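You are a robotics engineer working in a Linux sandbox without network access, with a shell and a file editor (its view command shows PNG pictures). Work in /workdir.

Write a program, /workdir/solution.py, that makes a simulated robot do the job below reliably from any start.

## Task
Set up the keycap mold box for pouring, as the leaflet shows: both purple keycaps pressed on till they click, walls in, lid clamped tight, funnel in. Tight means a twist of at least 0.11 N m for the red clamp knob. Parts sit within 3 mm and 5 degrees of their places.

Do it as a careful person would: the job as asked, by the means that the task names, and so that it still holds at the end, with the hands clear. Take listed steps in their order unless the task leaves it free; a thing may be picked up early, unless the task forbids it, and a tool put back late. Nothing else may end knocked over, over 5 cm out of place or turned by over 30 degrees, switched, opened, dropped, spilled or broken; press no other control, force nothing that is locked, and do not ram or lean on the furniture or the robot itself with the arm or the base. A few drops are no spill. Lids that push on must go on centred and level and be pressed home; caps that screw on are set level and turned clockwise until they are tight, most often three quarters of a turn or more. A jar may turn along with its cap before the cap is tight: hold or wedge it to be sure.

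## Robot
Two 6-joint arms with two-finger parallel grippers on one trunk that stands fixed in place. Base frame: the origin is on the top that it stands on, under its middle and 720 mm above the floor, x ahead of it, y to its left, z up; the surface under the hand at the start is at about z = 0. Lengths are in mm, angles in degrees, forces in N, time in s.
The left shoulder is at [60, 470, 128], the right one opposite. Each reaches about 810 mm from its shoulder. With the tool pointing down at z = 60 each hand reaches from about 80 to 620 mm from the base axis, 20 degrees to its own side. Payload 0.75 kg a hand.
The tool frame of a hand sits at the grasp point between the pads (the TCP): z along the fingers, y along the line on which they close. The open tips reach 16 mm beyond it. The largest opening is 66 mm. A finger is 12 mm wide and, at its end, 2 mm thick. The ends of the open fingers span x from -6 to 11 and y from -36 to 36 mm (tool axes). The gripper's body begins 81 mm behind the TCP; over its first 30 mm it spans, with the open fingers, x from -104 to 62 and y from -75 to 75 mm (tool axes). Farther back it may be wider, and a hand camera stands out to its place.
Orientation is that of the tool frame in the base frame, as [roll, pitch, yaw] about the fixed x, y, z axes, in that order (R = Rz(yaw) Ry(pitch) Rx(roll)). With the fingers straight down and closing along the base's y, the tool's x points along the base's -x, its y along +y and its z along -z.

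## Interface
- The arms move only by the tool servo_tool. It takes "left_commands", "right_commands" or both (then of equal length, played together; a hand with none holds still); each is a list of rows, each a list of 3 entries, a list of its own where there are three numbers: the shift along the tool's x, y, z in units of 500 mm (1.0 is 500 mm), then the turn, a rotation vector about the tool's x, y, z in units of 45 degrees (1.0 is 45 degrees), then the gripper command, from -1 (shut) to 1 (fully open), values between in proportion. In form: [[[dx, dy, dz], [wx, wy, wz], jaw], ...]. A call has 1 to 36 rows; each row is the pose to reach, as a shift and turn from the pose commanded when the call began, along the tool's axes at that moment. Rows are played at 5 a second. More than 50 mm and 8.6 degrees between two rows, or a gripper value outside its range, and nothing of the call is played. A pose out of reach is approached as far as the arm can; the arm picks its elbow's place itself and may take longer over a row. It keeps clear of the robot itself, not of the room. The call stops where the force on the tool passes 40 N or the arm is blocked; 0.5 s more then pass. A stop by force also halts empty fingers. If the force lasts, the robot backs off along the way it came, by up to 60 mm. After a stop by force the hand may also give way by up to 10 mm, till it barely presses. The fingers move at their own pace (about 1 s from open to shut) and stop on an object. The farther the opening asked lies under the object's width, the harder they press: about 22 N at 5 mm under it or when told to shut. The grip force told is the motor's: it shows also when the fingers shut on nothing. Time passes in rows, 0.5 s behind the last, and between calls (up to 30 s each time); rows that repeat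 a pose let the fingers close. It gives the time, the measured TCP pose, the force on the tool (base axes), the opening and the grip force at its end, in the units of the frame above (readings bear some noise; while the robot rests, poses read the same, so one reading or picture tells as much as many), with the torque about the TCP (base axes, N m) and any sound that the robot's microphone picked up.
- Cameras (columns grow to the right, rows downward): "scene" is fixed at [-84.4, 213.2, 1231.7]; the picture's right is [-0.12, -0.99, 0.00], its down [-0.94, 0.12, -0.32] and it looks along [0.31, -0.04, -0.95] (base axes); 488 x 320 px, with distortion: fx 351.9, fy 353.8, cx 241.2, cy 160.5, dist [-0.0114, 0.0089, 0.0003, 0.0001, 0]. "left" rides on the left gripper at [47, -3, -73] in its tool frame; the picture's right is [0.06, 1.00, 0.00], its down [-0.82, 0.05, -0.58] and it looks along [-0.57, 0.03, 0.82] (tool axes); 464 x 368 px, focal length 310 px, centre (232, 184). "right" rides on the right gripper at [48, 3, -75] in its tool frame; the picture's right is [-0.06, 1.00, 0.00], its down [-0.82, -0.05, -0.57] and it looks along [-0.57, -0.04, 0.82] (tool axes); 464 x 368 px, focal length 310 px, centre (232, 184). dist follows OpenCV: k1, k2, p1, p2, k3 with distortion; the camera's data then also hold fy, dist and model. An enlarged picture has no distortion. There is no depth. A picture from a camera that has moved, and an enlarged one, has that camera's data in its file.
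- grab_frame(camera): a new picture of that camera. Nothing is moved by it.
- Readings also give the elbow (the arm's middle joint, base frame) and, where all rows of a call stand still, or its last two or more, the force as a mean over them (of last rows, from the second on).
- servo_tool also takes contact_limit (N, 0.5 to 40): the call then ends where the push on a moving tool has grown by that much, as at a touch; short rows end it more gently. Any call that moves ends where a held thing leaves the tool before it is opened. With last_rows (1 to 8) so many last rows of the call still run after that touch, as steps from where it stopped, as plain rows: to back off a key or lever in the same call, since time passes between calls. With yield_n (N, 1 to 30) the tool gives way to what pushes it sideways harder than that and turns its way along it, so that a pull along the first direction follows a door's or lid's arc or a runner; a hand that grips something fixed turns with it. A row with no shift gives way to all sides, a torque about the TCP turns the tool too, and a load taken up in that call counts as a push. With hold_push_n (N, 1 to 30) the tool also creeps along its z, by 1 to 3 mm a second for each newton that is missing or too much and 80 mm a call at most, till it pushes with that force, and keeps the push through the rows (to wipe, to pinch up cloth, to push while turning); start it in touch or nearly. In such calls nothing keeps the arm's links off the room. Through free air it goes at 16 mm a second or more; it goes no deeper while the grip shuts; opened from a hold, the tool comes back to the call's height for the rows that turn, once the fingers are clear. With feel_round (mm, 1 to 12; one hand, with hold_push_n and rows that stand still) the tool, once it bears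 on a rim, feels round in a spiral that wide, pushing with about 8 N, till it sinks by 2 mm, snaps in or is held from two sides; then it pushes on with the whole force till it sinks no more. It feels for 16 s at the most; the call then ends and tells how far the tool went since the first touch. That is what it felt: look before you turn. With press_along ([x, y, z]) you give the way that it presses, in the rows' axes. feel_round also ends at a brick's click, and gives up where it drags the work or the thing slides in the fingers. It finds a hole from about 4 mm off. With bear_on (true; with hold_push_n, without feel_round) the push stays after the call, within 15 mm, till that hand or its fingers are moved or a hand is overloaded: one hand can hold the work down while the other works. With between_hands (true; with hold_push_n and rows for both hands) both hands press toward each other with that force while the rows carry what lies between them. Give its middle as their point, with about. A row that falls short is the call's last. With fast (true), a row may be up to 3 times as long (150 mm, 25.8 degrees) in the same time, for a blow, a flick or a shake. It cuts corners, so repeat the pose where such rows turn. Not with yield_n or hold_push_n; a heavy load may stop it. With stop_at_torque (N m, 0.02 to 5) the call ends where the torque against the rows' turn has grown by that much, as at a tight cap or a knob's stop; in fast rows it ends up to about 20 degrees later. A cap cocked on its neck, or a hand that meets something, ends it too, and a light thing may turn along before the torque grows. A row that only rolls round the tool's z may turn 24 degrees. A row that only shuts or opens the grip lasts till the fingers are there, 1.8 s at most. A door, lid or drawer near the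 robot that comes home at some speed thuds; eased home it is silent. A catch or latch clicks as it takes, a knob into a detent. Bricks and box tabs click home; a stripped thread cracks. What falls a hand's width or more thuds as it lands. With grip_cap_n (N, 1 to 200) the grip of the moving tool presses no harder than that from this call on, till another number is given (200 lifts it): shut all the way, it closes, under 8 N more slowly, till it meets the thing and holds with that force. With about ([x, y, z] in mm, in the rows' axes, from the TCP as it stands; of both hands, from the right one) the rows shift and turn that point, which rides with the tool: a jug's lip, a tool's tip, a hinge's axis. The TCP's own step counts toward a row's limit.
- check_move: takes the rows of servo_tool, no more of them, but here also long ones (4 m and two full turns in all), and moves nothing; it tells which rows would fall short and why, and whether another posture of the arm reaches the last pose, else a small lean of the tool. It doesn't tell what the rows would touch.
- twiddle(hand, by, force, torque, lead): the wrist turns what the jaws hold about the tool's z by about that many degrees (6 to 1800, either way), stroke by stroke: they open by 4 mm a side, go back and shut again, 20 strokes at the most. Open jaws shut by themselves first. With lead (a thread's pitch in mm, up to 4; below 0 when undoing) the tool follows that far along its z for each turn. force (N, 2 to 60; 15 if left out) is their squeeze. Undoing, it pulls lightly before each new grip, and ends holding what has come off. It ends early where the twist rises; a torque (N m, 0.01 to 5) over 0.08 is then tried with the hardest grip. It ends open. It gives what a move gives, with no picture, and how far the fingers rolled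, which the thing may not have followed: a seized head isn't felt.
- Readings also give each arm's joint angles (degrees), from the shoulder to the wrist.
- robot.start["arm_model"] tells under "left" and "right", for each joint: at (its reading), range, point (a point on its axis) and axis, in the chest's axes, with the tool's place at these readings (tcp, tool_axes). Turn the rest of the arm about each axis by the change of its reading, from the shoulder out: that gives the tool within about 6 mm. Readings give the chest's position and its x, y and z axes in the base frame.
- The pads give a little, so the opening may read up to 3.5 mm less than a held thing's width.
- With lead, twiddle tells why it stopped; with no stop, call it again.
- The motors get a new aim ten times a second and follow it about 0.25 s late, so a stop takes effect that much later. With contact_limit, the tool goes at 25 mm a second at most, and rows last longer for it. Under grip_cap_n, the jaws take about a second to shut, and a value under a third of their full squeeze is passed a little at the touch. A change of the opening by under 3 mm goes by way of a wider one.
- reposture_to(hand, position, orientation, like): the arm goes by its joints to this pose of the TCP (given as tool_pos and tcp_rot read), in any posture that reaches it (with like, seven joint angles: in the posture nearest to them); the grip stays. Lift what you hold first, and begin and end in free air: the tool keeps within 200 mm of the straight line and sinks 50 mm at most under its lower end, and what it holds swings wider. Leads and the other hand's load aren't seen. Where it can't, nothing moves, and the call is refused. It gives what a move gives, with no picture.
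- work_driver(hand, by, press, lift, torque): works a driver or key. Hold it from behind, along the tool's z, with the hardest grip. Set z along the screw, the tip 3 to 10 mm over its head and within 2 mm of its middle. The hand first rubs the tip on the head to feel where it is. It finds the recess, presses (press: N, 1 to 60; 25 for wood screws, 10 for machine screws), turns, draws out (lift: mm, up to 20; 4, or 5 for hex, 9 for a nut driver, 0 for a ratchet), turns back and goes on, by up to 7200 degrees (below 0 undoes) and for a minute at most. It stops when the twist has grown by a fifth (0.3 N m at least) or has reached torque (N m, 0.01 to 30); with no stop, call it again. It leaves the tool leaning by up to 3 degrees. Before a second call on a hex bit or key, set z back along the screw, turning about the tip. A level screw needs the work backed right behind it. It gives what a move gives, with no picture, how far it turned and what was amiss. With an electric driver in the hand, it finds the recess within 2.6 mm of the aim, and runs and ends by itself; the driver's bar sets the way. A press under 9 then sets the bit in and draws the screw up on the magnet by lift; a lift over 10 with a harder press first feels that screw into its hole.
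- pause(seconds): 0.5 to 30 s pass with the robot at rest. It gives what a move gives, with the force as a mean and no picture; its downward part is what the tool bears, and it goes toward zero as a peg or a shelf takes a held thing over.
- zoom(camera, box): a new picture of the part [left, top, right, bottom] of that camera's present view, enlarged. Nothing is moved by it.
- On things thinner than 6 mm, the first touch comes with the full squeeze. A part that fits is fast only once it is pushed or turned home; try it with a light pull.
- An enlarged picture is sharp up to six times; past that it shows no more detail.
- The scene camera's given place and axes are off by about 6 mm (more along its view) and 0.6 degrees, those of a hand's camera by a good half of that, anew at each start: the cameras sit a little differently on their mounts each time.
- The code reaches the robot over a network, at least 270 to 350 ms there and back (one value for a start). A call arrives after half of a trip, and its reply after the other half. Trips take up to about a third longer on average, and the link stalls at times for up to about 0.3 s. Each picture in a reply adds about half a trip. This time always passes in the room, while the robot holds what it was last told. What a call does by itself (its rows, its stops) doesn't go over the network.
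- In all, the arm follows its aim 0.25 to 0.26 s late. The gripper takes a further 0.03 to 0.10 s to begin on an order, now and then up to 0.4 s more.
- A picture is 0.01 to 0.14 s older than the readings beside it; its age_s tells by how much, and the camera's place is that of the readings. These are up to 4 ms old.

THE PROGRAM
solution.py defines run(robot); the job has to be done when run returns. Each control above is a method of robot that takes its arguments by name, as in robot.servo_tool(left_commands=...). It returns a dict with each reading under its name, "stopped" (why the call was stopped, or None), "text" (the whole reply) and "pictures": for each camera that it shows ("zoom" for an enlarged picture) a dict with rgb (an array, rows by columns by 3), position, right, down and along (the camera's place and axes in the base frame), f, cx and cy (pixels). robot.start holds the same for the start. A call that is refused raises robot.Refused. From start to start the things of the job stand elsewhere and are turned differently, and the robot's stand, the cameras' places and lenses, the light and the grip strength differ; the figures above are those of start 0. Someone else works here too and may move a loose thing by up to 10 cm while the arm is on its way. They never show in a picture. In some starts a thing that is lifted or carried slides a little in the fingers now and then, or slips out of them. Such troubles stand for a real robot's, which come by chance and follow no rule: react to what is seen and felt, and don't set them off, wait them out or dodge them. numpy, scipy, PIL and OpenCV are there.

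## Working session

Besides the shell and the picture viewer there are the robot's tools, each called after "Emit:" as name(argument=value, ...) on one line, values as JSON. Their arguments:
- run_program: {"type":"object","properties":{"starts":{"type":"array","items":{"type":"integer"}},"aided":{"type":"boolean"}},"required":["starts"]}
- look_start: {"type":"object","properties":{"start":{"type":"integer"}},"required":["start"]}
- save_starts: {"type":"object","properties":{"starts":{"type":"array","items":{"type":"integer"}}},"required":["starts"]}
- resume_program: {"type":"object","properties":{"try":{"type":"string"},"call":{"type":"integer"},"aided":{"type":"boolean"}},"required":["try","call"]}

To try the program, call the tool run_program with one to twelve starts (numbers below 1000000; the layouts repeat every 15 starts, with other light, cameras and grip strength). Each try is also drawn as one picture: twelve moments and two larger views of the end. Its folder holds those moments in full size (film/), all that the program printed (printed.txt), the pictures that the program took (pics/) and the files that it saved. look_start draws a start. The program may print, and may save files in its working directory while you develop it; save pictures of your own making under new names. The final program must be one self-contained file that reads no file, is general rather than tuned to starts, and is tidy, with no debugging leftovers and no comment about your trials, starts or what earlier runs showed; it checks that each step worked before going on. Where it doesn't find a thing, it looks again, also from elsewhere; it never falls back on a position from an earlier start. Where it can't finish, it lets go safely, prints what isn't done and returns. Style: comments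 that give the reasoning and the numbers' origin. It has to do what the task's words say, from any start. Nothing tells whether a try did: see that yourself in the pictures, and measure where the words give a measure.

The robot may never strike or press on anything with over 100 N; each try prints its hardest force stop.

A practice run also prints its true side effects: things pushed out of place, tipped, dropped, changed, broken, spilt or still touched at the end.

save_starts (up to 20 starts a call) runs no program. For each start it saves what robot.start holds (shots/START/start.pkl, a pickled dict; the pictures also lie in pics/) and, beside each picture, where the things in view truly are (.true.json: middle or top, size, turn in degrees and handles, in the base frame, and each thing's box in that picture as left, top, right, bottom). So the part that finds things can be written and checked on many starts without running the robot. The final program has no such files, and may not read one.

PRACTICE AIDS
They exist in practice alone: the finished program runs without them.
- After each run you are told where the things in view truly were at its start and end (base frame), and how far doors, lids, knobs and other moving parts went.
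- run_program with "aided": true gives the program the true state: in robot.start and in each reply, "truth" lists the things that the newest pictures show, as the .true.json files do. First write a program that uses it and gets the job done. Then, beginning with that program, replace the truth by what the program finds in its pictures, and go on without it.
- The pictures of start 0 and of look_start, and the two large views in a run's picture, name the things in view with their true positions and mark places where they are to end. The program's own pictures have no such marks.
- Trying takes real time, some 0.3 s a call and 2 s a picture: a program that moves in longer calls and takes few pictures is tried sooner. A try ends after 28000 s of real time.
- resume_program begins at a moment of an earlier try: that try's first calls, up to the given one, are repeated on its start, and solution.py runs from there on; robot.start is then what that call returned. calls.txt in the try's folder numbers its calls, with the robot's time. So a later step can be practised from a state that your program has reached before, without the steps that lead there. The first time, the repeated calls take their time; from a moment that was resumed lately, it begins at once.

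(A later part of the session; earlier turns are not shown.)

```bash
cd /workdir/dev; cat p7_bench.py
```

```text
# ======================================================================================
# The bench: what stands where, and moving the arms clear of it
# ======================================================================================

WORK_AREA = np.array([[-20, -420], [600, 640]])     # the table top between the arms, as far as they reach
CLEAR_HEIGHT = 90.0                                 # above the studs and above everything that lies about


class Thing:
    """Something on the bench or in the fingers. Its anchor is its pose when its height and tilt were best known."""

    def __init__(self, shape, T, kind=None, score=1.0):
        self.shape, self.pose, self.anchor, self.kind, self.score = shape, T, T, kind, score

    @property
    def solid(self):
        return self.shape, self.pose

    @property
    def middle(self):
        return apply(self.pose, self.kind.middle if self.kind else (0, 0, 20))

    @property
    def corners(self):
        return apply(self.pose, self.shape.corners)


# A gauge as an arm saw it: its pose in the tool's frame, and the root of that pose's inverse covariance.
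Sighting = collections.namedtuple("Sighting", "arm thing joints seen root")


def in_work_area(point):
    return bool(np.all((point[:2] > WORK_AREA[0]) & (point[:2] < WORK_AREA[1])))


def far_apart(features, first, count):
    """The indices of up to `count` rows that differ as much as they can, beginning with a given one."""
    chosen = [int(first)]
    while len(chosen) < min(count, len(features)):
        chosen.append(int(np.argmax(np.linalg.norm(features[:, None] - features[chosen], axis=2).min(1))))
    return chosen


def scene_picture(robot):
    """The scene camera's view of the work area, put together from tiles enlarged three times."""
    whole = robot.grab_frame(camera="scene")["pictures"]["scene"]
    coarse = Picture(whole)
    outline = coarse.project([(x, y, z) for x in WORK_AREA[:, 0] for y in WORK_AREA[:, 1] for z in (0, 100)]
                             + [(520, 500, 270)])
    low, high = np.clip([outline.min(0), outline.max(0)], 0, coarse.size - 1).astype(int)
    tile, size = coarse.size / 3, tuple(int(n) for n in 3 * (high - low))
    centre = 3 * (np.array([whole["cx"], whole["cy"]]) - low)
    plain = cv2.resize(coarse.rgb[low[1]:high[1], low[0]:high[0]], size).astype(np.float32)
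    canvas = plain.copy()
    counts = np.ceil((high - low) / tile - 0.05).astype(int)
    for corner in itertools.product(*(np.linspace(low[a], max(high[a] - tile[a], low[a]), counts[a]) for a in (0, 1))):
        corner = np.minimum(corner, coarse.size - tile)
        part = robot.zoom(camera="scene", box=np.r_[corner, corner + tile].tolist())["pictures"]["zoom"]
        ratio = 3 * whole["f"] / part["f"]
        warp = np.c_[ratio * np.eye(2), centre - 0.5 - ratio * (np.array([part["cx"], part["cy"]]) - 0.5)]
        image = cv2.warpAffine(part["rgb"][:, :, :3], warp, size, flags=cv2.INTER_CUBIC, borderMode=cv2.BORDER_REPLICATE)
        covered = cv2.dilate(cv2.warpAffine(np.ones(part["rgb"].shape[:2], np.uint8), warp, size), np.ones((7, 7))) > 0
        # Each tile has its own exposure; the plain picture gives a common one.
        canvas[covered] = image[covered] * np.median((plain[covered].sum(1) + 1) / (image[covered].sum(1) + 1.0))
    return Picture(dict(whole, rgb=np.clip(canvas, 0, 255).astype(np.uint8), f=3 * whole["f"], cx=centre[0], cy=centre[1]))


def parking(arm, eye):
    """The pose, drawn in over its own side, in which an arm hides the least of the bench from the scene camera."""
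    bench = np.array(list(itertools.product(range(60, 521, 20), range(-330, 431, 20), [10])))
    x, y, _ = arm.chain.shoulder
    poses = [shift(x, y, 300) @ turn(EZ, outward * np.sign(y)) @ shift(x=reach) @ turn(EY, 180)
             for reach in (190, 260, 335) for outward in (55, 30, 80)]
    return min(poses, key=lambda T: arm.chain.bulk(arm.solve(T)).hides(bench, eye).sum())


class Bench:
    def __init__(self, robot):
        self.robot = robot
        self.arms = [Arm(robot, side) for side in ("left", "right")]
        self.parkings = {arm: parking(arm, np.array(robot.start["pictures"]["scene"]["position"])) for arm in self.arms}
        self.trunk = Thing(trunk_shape(), np.eye(4))
        self.leaflet = self.board = self.mold = None        # the mold is the base with all that is on it
        self.loose = []
        self.fitted = []                    # (kind, place) of the parts on the mold
        self.mirages = []                   # the parts that the scene camera showed and a hand's did not
        self.scene_error = np.eye(4)

    # ---------------------------------------------------------------- room to move

    def things(self, without=None):
        return [thing for thing in [self.trunk, self.leaflet, self.board, self.mold] + self.loose
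                if thing is not None and thing is not without]

    def clearance(self, T, opening, without=None, load=None):
        """How far (up to 40 mm) the hand at a pose, with what it carries, is from everything."""
        near = apply(T, finger_points(round(opening)))
        if load is not None:
            near = np.vstack([near, apply(T, load.corners)])
        body = apply(T, BODY_POINTS)
        things = self.things(without)
        corners = apply(inv(T), np.vstack([thing.corners for thing in things]))
        gap = min(near[:, 2].min(), body[:, 2].min() - 2, hand_shape(round(opening)).distance(corners))
        for thing in things:
            back = inv(thing.pose)
            # The body's points are 15 mm apart, and the leaflet's place is known only roughly.
            spare = 15 if thing is self.leaflet else 0
            gap = min(gap, thing.shape.distance(apply(back, near), 40 + spare) - spare,
                      thing.shape.distance(apply(back, body), 46 + spare) - 6 - spare)
        return gap

    def inside_board(self, points):
        """How far points are inside the board's outline; below zero they are over the table."""
        return np.min(BOARD_HALF - np.abs(apply(inv(self.board.pose), points)[..., :2]), axis=-1)

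    def ground(self, point):
        """The height of what lies under a point: the table, the board or the mold."""
        heights = np.arange(0, 75, 0.5)
        column = apply(inv(self.mold.pose), np.c_[np.tile(point[:2], (len(heights), 1)), heights])
        return max((heights * (self.mold.shape.gaps(column) < 0.2)).max(), BOARD_TOP * (self.inside_board(point) > 0))

    def on_rails(self, thing):
        return thing.kind is LID and norm(apply(inv(self.board.pose), thing.middle)[:2] - RAILS) < 40

    def height(self, thing):
        """How far a thing seems to float above the table or the board."""
        corners = thing.corners
        points = np.vstack([a + (corners - a) * share for a in corners[:8] for share in np.linspace(0.1, 1, 10)])
        return (points[:, 2] - BOARD_TOP * (self.inside_board(points) > 0)).min() - thing.shape.corners[:, 2].min()

    def travel(self, arm, T):
        """Bring the hand to a pose above the things, lifting the arm on the way as far as it needs."""
        start, goal = arm.joints, arm.solve(T)
        count = int(np.ceil(max(np.abs(goal - start).max() / 7, apart(arm.pose, T)[0] / 36, 1)))
        best = None
        for lift in (0, 4, 8, 14, 22, 32):
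            raised = np.array([0, -lift, 0, 0, lift * (max(start[4], goal[4]) + lift < 120), 0])
            steps = int(np.ceil(lift / 4))
            path = [*np.linspace(start, start + raised, steps + 1), *np.linspace(start + raised, goal + raised, count + 1)[1:],
                    *np.linspace(goal + raised, goal, steps + 1)[1:]]
            poses = [arm.chain.forward(q + arm.offsets) for q in path]
            gaps = [min(self.clearance(P, arm.jaw, load=arm.load), P[2, 3] - 60) for P in poses]
            margin = min(gaps) - min(gaps[0] - 2, gaps[-1] - 2, 20)
            if best is None or margin > best[0]:
                best = margin, path
            if margin > 0:
                break
        if best[0] < 0: note("tight travel", best[0])
        arm.follow(best[1][1:])
        if apart(arm.pose, T)[0] > 25:
            raise Trouble(f"the {arm.side} arm didn't get where it was sent")

    def park(self, arm):
        if apart(arm.pose, self.parkings[arm])[0] > 30:
            self.travel(arm, self.parkings[arm])

    def use(self, arm):
        """Make room for an arm by parking the other."""
        for other in self.arms:
            if other is not arm:
                self.park(other)

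    def viewpoints(self, arm, target, distance):
        """Poses, clear of everything, in which the hand's camera has a point just above the fingertips."""
        sight = arm.mount[:3, :3] @ arm.frame.ray((arm.frame.centre[0], 95))
        poses = []
        for yaw, (pitch, roll) in itertools.product(range(0, 360, 30), ((0, 0), (-22, 12), (-22, -12), (18, 0), (-35, 0))):
            T = turn(EZ, yaw) @ turn(EY, 180 + pitch) @ turn(EX, roll)
            T = shift(*(target - apply(T, arm.mount[:3, 3] + distance * sight))) @ T
            if arm.room(T) > 2 and T[2, 3] > CLEAR_HEIGHT + TIP_Z and self.clearance(T, OPEN, load=arm.load) > 25:
                poses.append(T)
        return poses

    # ---------------------------------------------------------------- looking

    def overview(self):
        """The scene camera's picture, with both arms out of the way."""
        for arm in self.arms:
            self.park(arm)
        picture = scene_picture(self.robot)
        picture.camera = self.scene_error @ picture.camera
        picture.blockers = [self.trunk.solid] + [(arm.chain.bulk(arm.joints), np.eye(4)) for arm in self.arms]
        return picture

    def views(self, point, count, distance=215):
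        """Pictures of a point from up to `count` sides, the steepest first, by the arm that gets round it best."""
        arm, poses = max(((arm, self.viewpoints(arm, point, distance)) for arm in self.arms),
                         key=lambda choice: len(choice[1]))
        eyes = np.array([(T @ arm.mount)[:3, 3] for T in poses])
        for index in far_apart(eyes, eyes[:, 2].argmax(), count) if poses else ():
            self.use(arm)
            arm.jaw = OPEN if arm.load is None else 0
            self.travel(arm, poses[index])
            yield arm.look()

    def survey(self):
        """Find what the scene camera shows. Its place is only roughly known, so all is 20 mm off at worst."""
        def seek(shape, around, *where):
            found = search(shape, picture, around, *where)
            return Thing(shape, picture.slide(found.pose, around[2, 3]), score=found.score)

        picture = self.overview()
        facing = turn(EZ, -90)      # the leaflet and the board stand so that the robot can read them
        self.leaflet = seek(leaflet_shape(), shift(520, 450, 0) @ facing, (130, 230), range(-24, 25, 3), 8)
        self.board = seek(board_shape(), shift(290, 100, 0) @ facing, (130, 230), range(-18, 19, 2), 8)
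        self.board.pose = flat(self.board.pose)
        self.mold = seek(base_shape(), shift(240, 80, 6), (220, 280), range(0, 180, 6), 6)
        self.loose = []
        for kind in KINDS:
            if not self.notice(kind, picture) and kind is LID:      # an arm may hide it; its rails are the first place to look
                self.loose.append(Thing(LID.shape, self.board.pose @ shift(*RAILS, RAIL_TOP), LID, 0.0))
        note("survey", [round(t.score, 2) for t in self.things()[1:4]], [(t.kind.name, round(t.score, 2), round(tilt(t.pose))) for t in self.loose])
        show(picture, [t.solid for t in self.things()[1:]], "scene")

    def spot_lid(self, picture):
        """The lid is as white as the table, so only its edges tell. It is sought on its rails first."""
        anywhere = ((shift(*picture.on_level(picture.size / 2, BOARD_TOP)), (130, 130)) if picture.arm
                    else (shift(280, 60, BOARD_TOP), (220, 360)))
        for around, *where in ((self.board.pose @ shift(*RAILS, RAIL_TOP), (24, 24), range(-15, 16, 5), 3),
                               (*anywhere, range(0, 180, 5), 6)):
            found = search(LID.shape, picture, around, *where, [self.mold.solid])
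            found = found._replace(pose=picture.slide(found.pose, around[2, 3]))
            # The mold's plate and walls are as long as the lid, and so look like it.
            if found.score > 0.6 and found.count > 200 and norm((found.pose - self.mold.pose)[:2, 3]) > 60:
                return [found]
        return []

    def notice(self, kind, picture):
        """Enter the loose parts of one kind that a picture shows, and return them."""
        def level_at(pixel):
            for level in self.mold.pose[2, 3] + np.array([LID_TOP, LID_LEVEL, PLATE_TOP]):
                if abs(self.ground(picture.on_level(pixel, level + 5)) - level) < 4.5:
                    return level
            return BOARD_TOP / 2

        # The leaflet has pictures of the parts, and parts that are in their places are not loose.
        ignored = [self.leaflet.solid] + [(kind.shape, self.mold.pose @ shift(z=height) @ place)
                                          for other, place in self.fitted if other is kind for height in (0, kind.seat)]
        fits = self.spot_lid(picture) if kind is LID else spot(kind, picture, level_at, [self.mold.solid], ignored)
        close = picture.arm is not None
        seen = [Thing(kind.shape, found.pose, kind, found.score) for found in fits if found.score > (0.25 if close else 0.12)]
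        seen = [new for new in seen if in_work_area(new.middle)
                and (close or all(old.kind is not kind or norm(old.middle - new.middle) > 20 for old in self.mirages))]
        self.loose = [old for old in self.loose if old.kind is not kind
                      or all(norm(old.middle - new.middle) > 28 for new in seen)] + seen
        return seen

    def settle(self, thing, picture, reach):
        """Refine a loose part's pose. A picture tells depth and tilt poorly, so resting on something is preferred."""
        def refined(start, spread):
            return fit(kind.shape, start, picture, reach, spread, kind.paint, [self.mold.solid])

        kind = thing.kind
        free = refined(thing.pose, (6, 6, 6, 12, 12, 12))
        middle = apply(free.pose, kind.middle)
        # The lid on its rails and a wall that stands on the board can only be level.
        level_only = self.on_rails(thing) or (kind in WALLS and tilt(free.pose) < 20 and self.inside_board(thing.corners).min() > 0)
        pixel, choices = picture.project(middle), [] if level_only else [(free.score - 0.1, free)]
        note("  free", round(free.score, 2), free.count, d6(free.pose, thing.pose), "tilt", tilt(free.pose), "z", free.pose[2, 3])
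        ground = self.ground(middle)
        levels = {ground} | ({0, BOARD_TOP} if abs(self.inside_board(middle)) < 12 else set())
        for level in [RAIL_TOP] if self.on_rails(thing) else levels:
            found = refined(on_ray(kind, kind.levelled(free.pose), picture, pixel, level), (6, 6, 0.4, 0.2, 0.2, 8))
            choices.append((found.score + 0.03 * (level == ground), found))
            note("  level", level, round(found.score, 2), d6(found.pose, thing.pose), "z", found.pose[2, 3])
        gap = self.height(Thing(kind.shape, free.pose))
        if abs(gap) < 9 and not level_only:     # it may lean on the board's edge
            start = shift(*(picture.on_level(pixel, middle[2] - gap) - middle)) @ free.pose
            found = refined(start, (6, 6, 0.4, 6, 6, 8))
            choices.append((found.score - 0.07, found))
            note("  leaning", round(found.score, 2), d6(found.pose, thing.pose), "tilt", tilt(found.pose))
        # From some sides a leaning part looks like an upright one, so what was seen before counts a little too.
        best = max(choices, key=lambda choice: choice[0] - 0.04 * (angle(choice[1].pose[:3, 2], thing.pose[:3, 2]) > 18))[1]
        thing.pose, thing.score = best.pose, best.score

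    def locate(self, thing, picture, others=()):
        """Fit the mold or the lid anew in a hand's picture. Tells whether it was found."""
        def slid(T):
            """Pushed about, it keeps its height and tilt, which one picture tells poorly."""
            start = pose((swing(T[:3, 2], thing.anchor[:3, 2]) @ T)[:3, :3], picture.slide(T, thing.anchor[2, 3])[:3, 3])
            return fit(thing.shape, start, picture, 4, (4, 4, 1, 0.4, 0.4, 2), others=others)

        best, free = slid(thing.pose), track(thing.shape, thing.pose, picture, others)
        if free.score > best.score + 0.05:
            best = best_of([best, slid(free.pose)])
        note("  located", round(best.score, 2), best.count, d6(best.pose, thing.pose), "free", round(free.score, 2), d6(free.pose, best.pose) if free.score > best.score + 0.05 else "")
        # A close view of the mold, with under 600 edge points, may fit best at a wrong tilt. On the board's edge it leans by 9 degrees at most.
        credible = thing is not self.mold or (free.count > 600 and tilt(free.pose) < 9)
        if credible and free.score > max(best.score + 0.08, 0.7) and best_of([best, free]) is free:
            best, thing.anchor = free, free.pose
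        show(picture, [(thing.shape, best.pose), *others], f"located {best.score:.2f}")
        if best.score > 0.55:
            thing.pose = best.pose
        return best.score > 0.55

    def seek_mold(self):
        """Find the mold anew after it has been moved. The smallest turn keeps its two ends apart."""
        picture = self.overview()
        found = search(self.mold.shape, picture, self.mold.anchor, (170, 170), range(-90, 90, 6), 6)
        note("mold sought", round(found.score, 2), d6(found.pose, self.mold.pose))
        self.mold.pose = picture.slide(found.pose, self.mold.anchor[2, 3])
        if not any(self.locate(self.mold, picture) for picture in self.views(self.mold.middle, 3)):
            raise Trouble("the mold is not to be seen")

    # ---------------------------------------------------------------- calibrating

    def sightings(self, arm, gauges):
        """See the gauges in postures that differ as much as they can: six of the handier one, two of the other."""
        rounds = [(thing, max((self.viewpoints(arm, thing.middle, distance) for distance in (215, 290)),
                              key=lambda poses: min(len(poses), 24))) for thing in gauges]
        for (thing, poses), count in zip(sorted(rounds, key=lambda one: -min(len(one[1]), 24)), (6, 2)):
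            if not poses:
                continue
            joints = np.array([arm.solve(T) for T in poses]) * [1, 1, 1, 2, 2, 0.5]
            chosen = far_apart(joints, np.argmin(np.abs(joints[:, 3]) + np.abs(joints[:, 5])), count)
            for number, index in enumerate(chosen[:1] + sorted(chosen[1:], key=lambda i: joints[i, 5])):
                self.travel(arm, poses[index])
                picture = arm.look_at(thing.corners, 70 if number < 2 else 12)
                found = fit(thing.shape, track(thing.shape, thing.pose, picture).pose, picture, 2)
                note("  view", arm.side, thing is self.mold, round(found.score, 2), found.count, d6(found.pose, thing.pose))
                show(picture, [(thing.shape, found.pose)], "gauge")
                if found.score > 0.62:
                    # No picture is trusted to better than 0.3 mm and 0.2 degrees.
                    spread = np.linalg.inv(found.weight) + np.diag(np.r_[[0.3] * 3, np.radians([0.2] * 3)] ** 2)
                    thing.pose = found.pose
                    yield Sighting(arm, thing, arm.joints, inv(arm.pose) @ found.pose,
                                   np.linalg.cholesky(np.linalg.inv(spread)).T)

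    def solve_offsets(self, sightings):
        """Find the joints' offsets with which all sightings show each gauge at one place, resting where it should.

        Gives how far each sighting is off, as a multiple of what is to be expected.
        """
        usual = np.array([0.8, 0.6, 0.6, 1.0, 1.0, 3.0])      # degrees, from the task's 2 to 6 at the fingers
        guesses = {one.thing: one.thing.pose for one in sightings}
        levels = [RAIL_TOP if self.on_rails(thing) else T[2, 3] - self.height(thing) for thing, T in guesses.items()]

        def misses(x):
            x = x.reshape(-1, 6)
            for arm, offsets in zip(self.arms, x):
                arm.offsets = offsets.copy()
            for (thing, T), step in zip(guesses.items(), x[2:]):
                thing.pose = nudge(T, step * [1, 1, 1, 0.01, 0.01, 0.01])
            return np.concatenate([root @ difference(arm.chain.forward(q + arm.offsets) @ seen, thing.pose)
                                   for arm, thing, q, seen, root in sightings] + list(x[:2] / usual)
                                  + [[(thing.pose[2, 3] - level) / 0.7 for thing, level in zip(guesses, levels)]])

        start = np.concatenate([arm.offsets for arm in self.arms] + [np.zeros(6 * len(guesses))])
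        left = misses(least_squares(misses, start).x)[:6 * len(sightings)]
        return np.sqrt(np.mean(left.reshape(-1, 6) ** 2, axis=1))

    def calibrate(self):
        """Find the errors of both arms and of the scene camera from pictures of the mold and the lid."""
        gauges = [self.mold] + [thing for thing in self.loose if thing.kind is LID]
        surveyed = {thing: thing.pose for thing in self.things(self.trunk)}
        sightings = []
        for arm in reversed(self.arms):
            self.use(arm)
            for sighting in self.sightings(arm, gauges):
                sightings.append(sighting)
                self.solve_offsets(sightings)
            # A wrong fit, or a gauge that someone has moved, stands out from the rest.
            while sightings and (misfits := self.solve_offsets(sightings)).max() > 3.5:
                note("  dropped", misfits)
                del sightings[misfits.argmax()]
            if sum(one.arm is arm for one in sightings) < 4:
                raise Trouble(f"the {arm.side} arm's pictures don't agree")
            # The gauges' shift tells the scene camera's error for all things, unless they have been moved.
            seen = {one.thing for one in sightings}
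            errors = [error for thing in seen if norm(error := (thing.pose - surveyed[thing])[:2, 3]) < 28]
            self.scene_error = shift(*np.mean(errors or [(0, 0)], axis=0))
            for thing, T in surveyed.items():
                thing.pose = thing.anchor = thing.pose if thing in seen else self.scene_error @ T
            note("calibrated", arm.side, misfits, [a.offsets for a in self.arms], [(t.pose[:3, 3], round(tilt(t.pose), 1)) for t in gauges], errors)

    def get_ready(self):
        """Calibrate the cameras and the arms, and find the things."""
        self.scene_error = np.eye(4)
        for arm in self.arms:
            arm.offsets = np.zeros(6)
            # The black fingers don't show against something dark; the arm is then moved to bare table.
            if not arm.find_mount(arm.look()):
                note("mount doubtful", arm.side)
                self.park(arm)
                arm.find_mount(arm.look())
        self.survey()
        self.calibrate()
```

```bash
cd /workdir/dev; cat p6_arm.py p4b_find.py; cat exp9.py; cat t45.py
```

```text
# A joint rests short of its aim: by its sag under the arm's weight, and by its slack against its
# last motion, from friction. Degrees, from comparing aims with readings after free moves; the
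# shoulder's figures hold at 400 mm of reach and grow with it.
SAG = np.array([0.0, -0.95, -0.42, 0.0, 0.0, 0.05])
SLACK = np.array([0.18, 0.66, 0.42, 0.18, 0.24, 0.2])


class Trouble(Exception):
    """A step went wrong; the text says how."""


class Arm:
    """One arm and its camera. Poses are true ones: the readings with the joints' offsets added."""

    def __init__(self, robot, side):
        self.robot, self.side = robot, side
        self.chain = Chain(robot.start["arm_model"][side], robot.start["chest position"])
        self.offsets = np.zeros(6)
        self.read(robot.start)
        self.aim = self.joints + self.lag(self.joints)      # what the motors are believed to have been told last
        self.goal = self.pose               # where that aim was meant to bring the tool
        self.jaw = OPEN
        self.load = None                    # the part in the fingers, with its pose in the tool's frame
        self.grasp = self.source = None     # the grasp in which it was taken, and its pose before that
        self.clicked = False                # whether the microphone has picked up a click
        self.given_mount = inv(self.pose) @ given_camera(robot.start["pictures"][side])
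        self.mount = self.given_mount
        self.frame = Picture(robot.start["pictures"][side], np.eye(4))

    def read(self, reply):
        rotation = Rotation.from_euler("xyz", reply[self.side + "_tcp_rot"], degrees=True).as_matrix()
        self.joints = self.chain.inverse(pose(rotation, reply[self.side + "_tool_pos"]))
        self.opening = reply[self.side + "_gripper_width"]
        self.reply = reply

    @property
    def pose(self):
        return self.chain.forward(self.joints + self.offsets)

    def solve(self, T):
        return self.chain.inverse(T) - self.offsets

    def rolled(self, T, roll):
        """A pose turned about the tool's axis, so that the wrist's roll has a given angle."""
        return self.chain.forward(np.r_[self.solve(T)[:5], roll] + self.offsets)

    def room(self, T):
        """How many degrees the joints have to spare at a pose; below zero it is out of reach."""
        q = self.solve(T)
        return min((q - LOWEST).min(), (HIGHEST - q).min())

    def play(self, aims, **options):
        """Send joint aims as rows, within the rows' limits. Tells whether all were played."""
        poses = [self.chain.forward(self.aim)]
        for aim in aims:
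            poses += line(poses[-1], self.chain.forward(aim), 48, 8.2)
        for first in range(0, len(poses) - 1, 36):
            if not self.send([inv(poses[first]) @ T for T in poses[first + 1:first + 37]], **options):
                return False
        self.aim = aims[-1]
        return True

    def send(self, steps, **options):
        """Play poses, given from the one last commanded, as one call. Tells whether all were played."""
        jaw = float(np.clip(2 * self.jaw / OPEN - 1, -1, 1))
        rows = [[(T[:3, 3] / 500).tolist(), (np.degrees(rotvec(T)) / 45).tolist(), jaw] for T in steps]
        self.read(self.robot.servo_tool(**{self.side + "_commands": rows}, **options))
        self.clicked |= any(word in str(self.reply.get("heard")) for word in ("snap", "click"))
        if self.reply.get("heard"): note("HEARD", self.reply["heard"])
        if self.reply["stopped"]:
            note("STOP", self.reply["stopped"])
            self.aim, self.goal = self.joints + self.lag(self.joints), self.pose
        return not self.reply["stopped"]

    def roll(self, degrees, rate, **options):
        """Turn the wrist alone, clockwise seen from behind, by `rate` degrees a row. Tells whether it got through."""
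        while abs(degrees) > 0.1:
            part = np.clip(degrees, -min(170, 35 * rate), min(170, 35 * rate))
            angles = np.linspace(0, part, int(np.ceil(abs(part) / rate)) + 1)[1:]
            if not self.send([turn(EZ, a) for a in angles], **options):
                return False
            self.aim, self.goal = self.aim - np.r_[np.zeros(5), part], self.pose
            degrees -= part
        return True

    @property
    def twist(self):
        """The torque (N m) against a clockwise roll, with the wrist's own friction."""
        return -float(self.pose[:3, 2] @ self.reply[self.side + "_torque"])

    @property
    def push(self):
        """The force (N) with which the hand presses down, with the joints' friction."""
        return self.reply[self.side + "_wrist_force"][2]

    def lag(self, q, way=0):
        """How far past q to aim for the joints to come to q, moving this way (each from -1 to 1)."""
        reach = self.chain.upper * np.sin(np.radians(q[1] + self.chain.kink)) + self.chain.fore * np.sin(np.radians(q[1] + q[2]))
        return (SAG + SLACK * way) * np.array([1, max(reach, 200) / 400, 1, 1, 1, 1])

    def play_freely(self, aims):
        if not self.play(aims):
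            raise Trouble(f"the {self.side} arm was stopped on its way ({self.reply['stopped']})")

    def follow(self, path):
        """Go through joint positions in free air, aiming past each by what the joints fall short."""
        ways = np.clip(np.diff([self.joints] + list(path), axis=0) / 0.2, -1, 1)
        aims = [q + self.lag(q, way) for q, way in zip(path, ways)]
        self.play_freely(aims + aims[-1:])
        # The robot doesn't tell its aim, but in free air that lies within the slack of the reading.
        self.aim = np.clip(self.aim, *(self.joints + self.lag(self.joints, way) for way in (-1, 1)))
        self.goal = self.pose

    def move(self, T, step=30.0):
        """Go straight to a pose in free air, `step` mm a row."""
        self.follow([self.solve(P) for P in line(self.pose, T, step)])

    def approach(self, T, back, stay=False):
        """Come to a pose exactly, from `back` (a vector) before it.

        Friction makes small reversals unpredictable, so every joint comes from one side, in ever
        shorter steps, and each step is corrected by what the one before fell short. If the hand is to
        go on from there, each joint arrives the way that it will go on. If it is to stay, the pull
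        against friction is taken off, or it would creep on as the fingers work.
        """
        goal = self.solve(T)
        lead = self.solve(shift(*back) @ T) - goal
        trend = lead if stay else goal - self.solve(shift(*(-2 * back)) @ T)
        side = np.where(trend > [0, SLACK[1], 0, 0, 0, 0], 1, -1)       # in doubt, the shoulder comes from above
        lead = side * np.maximum(side * lead, 3 * SLACK)
        self.move(self.chain.forward(goal + lead + self.offsets))
        bias = self.lag(goal, -side)
        for share in (0.55, 0.27, 0.1, 0.0):
            self.play_freely([goal + share * lead + bias] * 2)
            # In free air a step falls short by 5 mm at the most.
            note("   short", share, apart(self.pose, self.chain.forward(goal + share * lead + self.offsets))[0])
            if apart(self.pose, self.chain.forward(goal + share * lead + self.offsets))[0] > 10:
                raise Trouble(f"something is in the {self.side} hand's way")
            bias = bias + 0.8 * (goal + share * lead - self.joints)
        if stay:
            self.play_freely([self.aim + self.lag(goal) - self.lag(goal, -side)])
        self.goal = T

    def go_on(self, *goals, step=2.0):
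        """Go on from the last exact goal through others, with the same allowance for the joints' lag.

        On what is in its way the tool presses with 1 to 3.4 N for each mm that it stays short.
        """
        bias = self.aim - self.solve(self.goal)
        aims = [self.solve(P) + bias for A, B in zip((self.goal,) + goals, goals) for P in line(A, B, step)]
        self.goal = goals[-1]
        self.play_freely(aims + aims[-1:])

    def set_jaw(self, width):
        """Open or shut the fingers, and give them the second that this takes."""
        self.jaw = width
        self.play_freely([self.aim] * 5)

    def look(self, box=None):
        """A picture from the hand's camera, or an enlarged one of a part of its view."""
        if box is None:
            data = self.robot.grab_frame(camera=self.side)["pictures"][self.side]
        else:
            data = self.robot.zoom(camera=self.side, box=[float(v) for v in box])["pictures"]["zoom"]
        # The picture carries the camera's place by the readings, so these are fresh as well.
        self.joints = self.chain.inverse(given_camera(data) @ inv(self.given_mount))
        picture = Picture(data, self.pose @ self.mount)
        picture.arm, picture.blockers = self, [(hand_shape(round(min(self.opening, OPEN))), self.pose)]
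        return picture

    def look_at(self, points, margin=20):
        """A picture enlarged so far that these points just fill it, four times at the most."""
        pixels = np.clip(self.frame.project(apply(inv(self.pose @ self.mount), points)), 0, self.frame.size)
        low, high = pixels.min(0) - margin, pixels.max(0) + margin
        half = self.frame.size * np.clip(np.max((high - low) / self.frame.size), 0.25, 1) / 2
        middle = np.clip((low + high) / 2, half, self.frame.size - half)
        return self.look(np.r_[middle - half, middle + half] if half[0] < 0.45 * self.frame.size[0] else None)

    def find_mount(self, picture):
        """Find where the camera truly sits on the hand, from a picture of the open fingers. Tells whether surely."""
        picture.camera, picture.blockers = self.given_mount, []
        starts = [shift(*(self.given_mount[:3, 2] * depth + EY * across))
                  for depth in (-10, 0, 10) for across in (-3, 3)]
        best = best_of(fit(hand_shape(OPEN), start, picture, 6, (6, 6, 10, 1, 1, 1)) for start in starts)
        self.mount = inv(best.pose) @ self.given_mount
        note("mount", self.side, round(best.score, 2), d6(self.mount, self.given_mount))
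        return best.score > 0.8
# ======================================================================================
# Finding things whose place isn't known
# ======================================================================================


def edge_maps(picture, blur):
    """For eight directions, where the picture has a clear edge across that direction, give or take `blur` px."""
    image = cv2.GaussianBlur(picture.smooth, (0, 0), max(0.25 * blur, 0.3))
    dx, dy = (cv2.Sobel(image, cv2.CV_32F, a, 1 - a, scale=1 / 8) for a in (1, 0))
    xx, xy, yy = (dx * dx).sum(2), (dx * dy).sum(2), (dy * dy).sum(2)
    direction = 0.5 * np.arctan2(2 * xy, xx - yy)
    contrast = np.sqrt(xx + yy) / (25 + image.mean(2)) * np.hypot(1, 0.3 * blur)
    merit = np.clip((contrast - 0.008) / 0.04, 0, 1)
    merit[cv2.dilate(picture.silhouette(picture.blockers).astype(np.uint8), np.ones((9, 9))) > 0] = 0
    size = 2 * int(0.6 * blur) + 1
    maps = []
    for k in range(8):
        near = cv2.dilate(merit * np.cos(direction - np.float32(k * np.pi / 8)) ** 16, np.ones((size, size)))
        near = cv2.GaussianBlur(near, (0, 0), 0.4 * blur)
        # In a cluttered part of the picture there are edges everywhere, so they tell less.
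        maps.append(near - 0.6 * cv2.blur(near, (6 * size + 1,) * 2))
    return np.pad(np.array(maps), ((0, 0), (1, 1), (1, 1)))


def search(shape, picture, around, span, turns, step, others=(), tries=5):
    """Find a shape that stands up to `span` (x, y) from a pose, turned by one of `turns` about the vertical."""
    centre = around[:3, 3]
    grid = np.array([(x, y, 0) for x in np.arange(-span[0], span[0] + 1, step)
                     for y in np.arange(-span[1], span[1] + 1, step)])
    maps = edge_maps(picture, max(step * picture.scale(centre), 2.0))
    moved = (grid @ picture.camera[:3, :3]).astype(np.float32)
    guesses = []
    for degrees in turns:
        T = nudge(around, np.r_[0, 0, 0, 0, 0, np.radians(degrees)])
        eye = apply(inv(T), picture.eye)
        places, tangents, outs, _, rim, _ = shape.outline(eye)
        keep = np.flatnonzero(~shape.hides(places + 0.05 * outs, eye) & (rim | (rim.mean() < 0.2)))
        keep = keep[::1 + len(keep) // 130]
        points = apply(T, places[keep])
        along = picture.project(apply(T, places[keep] + tangents[keep])) - picture.project(points)
        bins = np.round(np.arctan2(along[:, 0], -along[:, 1]) * 8 / np.pi).astype(int) % 8
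        c = apply(inv(picture.camera), points).astype(np.float32)[None] + moved[:, None]
        pixels = c[..., :2] * (picture.f / np.maximum(c[..., 2:], 1)) + (picture.centre + 1.5).astype(np.float32)
        pixels = np.clip(pixels, 0, picture.size + 1).astype(np.int32)
        scores = maps[bins, pixels[..., 1], pixels[..., 0]].mean(1)
        guesses += [(scores[i], shift(*grid[i]) @ T) for i in np.argsort(-scores)[:20]]
    starts = []
    for _, T in sorted(guesses, key=lambda guess: -guess[0]):
        if len(starts) < tries and all(apart(T, other)[0] > 2.5 * step or apart(T, other)[1] > 12 for other in starts):
            starts.append(T)
    return best_of(fit(shape, T, picture, 1.5 * step, spread=(15, 15, 8, 3, 3, 6), others=others) for T in starts)


def track(shape, T, picture, others=()):
    """Find the mold or the lid near a pose, or as far from it as someone may have moved it.

    Slid along its length, either still scores up to 0.7 by its long edges, so only a high score ends the search.
    """
    best = fit(shape, T, picture, 7, (8, 8, 8, 5, 5, 6), others=others)
    for enough, span, turns, step in ((0.9, 30, range(-12, 13, 4), 3), (0.75, 130, range(-90, 90, 5), 5)):
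        if best.score < enough:
            best = best_of([best, search(shape, picture, T, (span, span), turns, step, others)])
    return best


def on_ray(kind, attitude, picture, pixel, level):
    """The pose of a part that rests in this attitude at a level, with its middle seen at a pixel."""
    T = kind.resting(attitude, level * EZ)
    return shift(*picture.on_level(pixel, apply(T, kind.middle)[2])[:2]) @ T


def match_blob(kind, picture, blob, level, others):
    """The fit of a part to a blob of its colour, scored by its edges and by how well it covers the blob."""
    rows, columns = np.nonzero(blob)
    size = int(kind.radius * picture.scale(picture.on_level((columns[0], rows[0]), level)))
    left, top, right, bottom = window = np.clip(
        [columns.min() - size, rows.min() - size, columns.max() + size, rows.max() + size], 0, np.tile(picture.size, 2))
    free = ~picture.silhouette(picture.blockers, window)
    blob = cv2.morphologyEx(blob[top:bottom, left:right].astype(np.uint8), cv2.MORPH_CLOSE, np.ones((1 + size // 2,) * 2)) > 0

    def covered(T):
        return picture.silhouette([(kind.shape, T)], window) & free

    def centre(mask):
        return np.argwhere(mask).sum(0)[::-1] / max(mask.sum(), 1) + (left, top)

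    def overlap(T):
        """Most parts stand upright, so other poses count a little less."""
        mask = covered(T)
        return (mask & blob).sum() / (mask | blob).sum() * np.interp(tilt(T), (8, 50), (1.0, 0.9))

    def centred(attitude):
        first = on_ray(kind, attitude, picture, centre(blob), level)
        return on_ray(kind, attitude, picture, 2 * centre(blob) - centre(covered(first)), level)

    starts = []
    resting = [kind.attitudes(rest, 15) for rest in kind.rests]
    # On the board's edge a small part leans by 20 to 30 degrees.
    leaning = [attitude @ turn(apply(turn(EZ, way), EX), 24) for attitude in resting[0] for way in range(0, 360, 45)]
    for attitudes in resting + [leaning]:
        starts += sorted(((overlap(T), T) for T in map(centred, attitudes)), key=lambda start: -start[0])[:4]
    most = max(share for share, _ in starts)
    fits = [fit(kind.shape, T, picture, 0.15 * kind.radius + 1.5, (10, 10, 4, 8, 8, 15), kind.paint, others)
            for share, T in starts if share >= 0.75 * most]
    return best_of(found._replace(score=found.score * overlap(found.pose)) for found in fits)


def spot(kind, picture, level_at, others=(), ignored=()):
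    """Find the parts of one kind by their colour and shape. Gives a list of fits.

    level_at tells how high a part seen at a pixel lies. What the `ignored` things cover is left out.
    """
    masked = cv2.dilate(picture.silhouette(ignored).astype(np.uint8), np.ones((7, 7))) > 0
    mask = (paint_score(picture.smooth, kind.paint) > 0.5) & ~picture.silhouette(picture.blockers) & ~masked
    mask = cv2.morphologyEx(mask.astype(np.uint8), cv2.MORPH_OPEN, np.ones((2, 2)))
    count, labels, boxes, centres = cv2.connectedComponentsWithStats(mask)
    found = []
    for label in range(1, count):
        _, _, width, height, area = boxes[label]
        size = kind.radius * picture.scale(picture.on_level(centres[label], 15))
        left, top, right, bottom = np.maximum(np.r_[centres[label] - 5 * size, centres[label] + 5 * size], 0).astype(int)
        # A part covers 1 to 3 times its radius squared, and comes twice at the most. Far more of its
        # colour round it is cloth or the like; a blob far too small is a speck or a glint.
        if (size > 4 and area > 0.15 * size ** 2 and mask[top:bottom, left:right].sum() < 7.5 * size ** 2
                and 0.6 * size < max(width, height) < 3.5 * size):
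            found.append(match_blob(kind, picture, labels == label, level_at(centres[label]), others))
    return found
def seek(J, arm, place, height, mode):
    radii, comp = dict(old=([2.5] * 16, 0), big=(np.r_[np.linspace(2.5, 5, 12), [5] * 8, 3.5, 2], 0), comp=([1.7] * 16, 1),
                       half=(np.r_[np.linspace(1.5, 3, 12), [3] * 8, 2, 1], 0.6))[mode]
    around = [apply(turn(EZ, 45 * k), r * EX) for k, r in enumerate(radii)]
    feet = apply(J.mold.pose @ shift(z=height) @ place, around + [0 * EX])
    attitude = arm.goal[:3, :3]
    goals = tuple(pose(attitude, foot - attitude @ arm.load.pose[:3, 3]) for foot in feet)
    q = arm.solve(arm.goal); down = np.sign(arm.solve(shift(z=-5) @ arm.goal) - q); way = down.copy()
    bias = arm.aim - q; aims = []
    for A, B in zip((arm.goal,) + goals, goals):
        for P in line(A, B, 2.0):
            before, q = q, arm.solve(P)
            way = np.clip(way + (q - before) / 0.05, -1, 1)
            aims.append(q + bias + comp * (arm.lag(q, way) - arm.lag(q, down)))
    arm.goal = goals[-1]
    arm.play_freely(aims + [q + bias] * 2)
    note("  down", height, mode, blocked(arm), np.array(J.miss(arm, place)), arm.reply[arm.side + "_wrist_force"])
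    return blocked(arm)

def work(robot):
    J = Job(robot); J.persist(3, J.get_ready); kind = LONG_WALL; place = kind.places[0]
    rng = np.random.default_rng(int(abs(robot.start['left_tool_pos'][0]) * 10)); arm = None; out = []
    for k in range(8):
        a = k * 45 + 10
        for mode in rng.permutation(['old', 'big', 'comp', 'half']):
          try:
            if arm is None or arm.load is None:
                arm = J.pick(J.find(kind), place)
            twin = J.place_options(arm, kind, arm.load.pose, arm.grasp.width, J.mold.pose @ place, lenient=1.5)[1]
            aim = place @ shift(*apply(turn(EZ, a), 2.0 * EX)) @ twin
            note("TRIAL", a, mode)
            J.line_up(arm, aim); circles = 0; first = None
            for height in np.arange(kind.entry - 2, 24, -2):
                stuck = J.press(arm, aim, height)
                if first is None: first = apply(inv(J.mold.pose) @ arm.pose @ arm.load.pose, (0, 0, 0)) - place[:3, 3]
                if stuck:
                    circles += 1
                    if seek(J, arm, aim, height, mode) or circles == 2: break
            h = J.miss(arm, aim)[1]
            t = [b for b in robot.last['truth'] if 'long mold' in b['name']]; mid = apply(arm.pose, arm.load.middle)
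            t = min(t, key=lambda b: norm(mid - b['centre']))['tilt'] if t else -1
            note("RESULT", mode, a, first[:2], 'circles', circles, 'h', h, 'tilt', t, 'in' if h < 30 and t < 4 else 'MISS')
            arm.move(J.tool_at(arm, aim, kind.entry + 15), 5)
            J.see_load(arm, arm.look(), 0.7)
            if t > 2:
                J.put_aside(arm, place); J.tried.clear()
          except Trouble as e:
            note("TROUBLE", e); J.recover()
exec(open('/workdir/dev/lib.py').read())
import time
rng=np.random.default_rng(int(sys.argv[1]))
for k in map(int,sys.argv[2:]):
  for kind in (SHORT_WALL,LONG_WALL):
    J=truth_job(k); J.loose=[t for t in J.loose if t.kind is not KEYCAP]
    for p in KEYCAP.places: J.mold.shape.add(KEYCAP.shape,p)
    if kind is SHORT_WALL:
        J.loose=[t for t in J.loose if t.kind is not LONG_WALL]
        for p in LONG_WALL.places: J.mold.shape.add(LONG_WALL.shape,p)
    w=[t for t in J.loose if t.kind is kind][0]; src=w.middle
    for trial in range(3):
        for _ in range(200):
            p=src+(J.mold.middle-src)*rng.uniform(0.1,0.9)+rng.normal(0,40,3); p[2]=BOARD_TOP*(J.inside_board(p)>0)
            w.pose=kind.resting(turn(EZ,rng.uniform(0,180))@turn(EX,90),p)
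            if abs(J.inside_board(p))>40 and min(o.shape.distance(apply(inv(o.pose),w.corners+2*EZ)) for o in J.things(w))>1.5 and J.ground(p)<8: break
        t0=time.time(); out=[]; th=w; J.ways=None if trial==0 else J.ways
        for step in range(5):
            plan=J.plan(th,kind.places[0])
            if plan is None: out.append('NONE'); break
            out.append(f"{plan.arm.side[0]} w{plan.grasp.width} lean{180-tilt(plan.pick):.0f} c{plan.cost:.0f}")
            if J.finishing_cost(plan.arm,plan.grasp,th,kind.places[0])<np.inf: out.append('IN'); break
            a=plan.arm; a.grasp=plan.grasp; a.source=th.pose; a.load=Thing(kind.shape,inv(plan.grasp.pose),kind); J.loose.remove(th)
            st=J.station_for(a,kind.places[0]); a.load=None
            th.pose=st; J.loose.append(th); out.append(f"-> tilt{tilt(st):.0f}{'E' if abs(st[2,0])>.9 else ''} {th.middle[:2].round()}")
        print(k,kind.name,p.round(),' | '.join(out),f'{time.time()-t0:.0f}s',flush=True)
```

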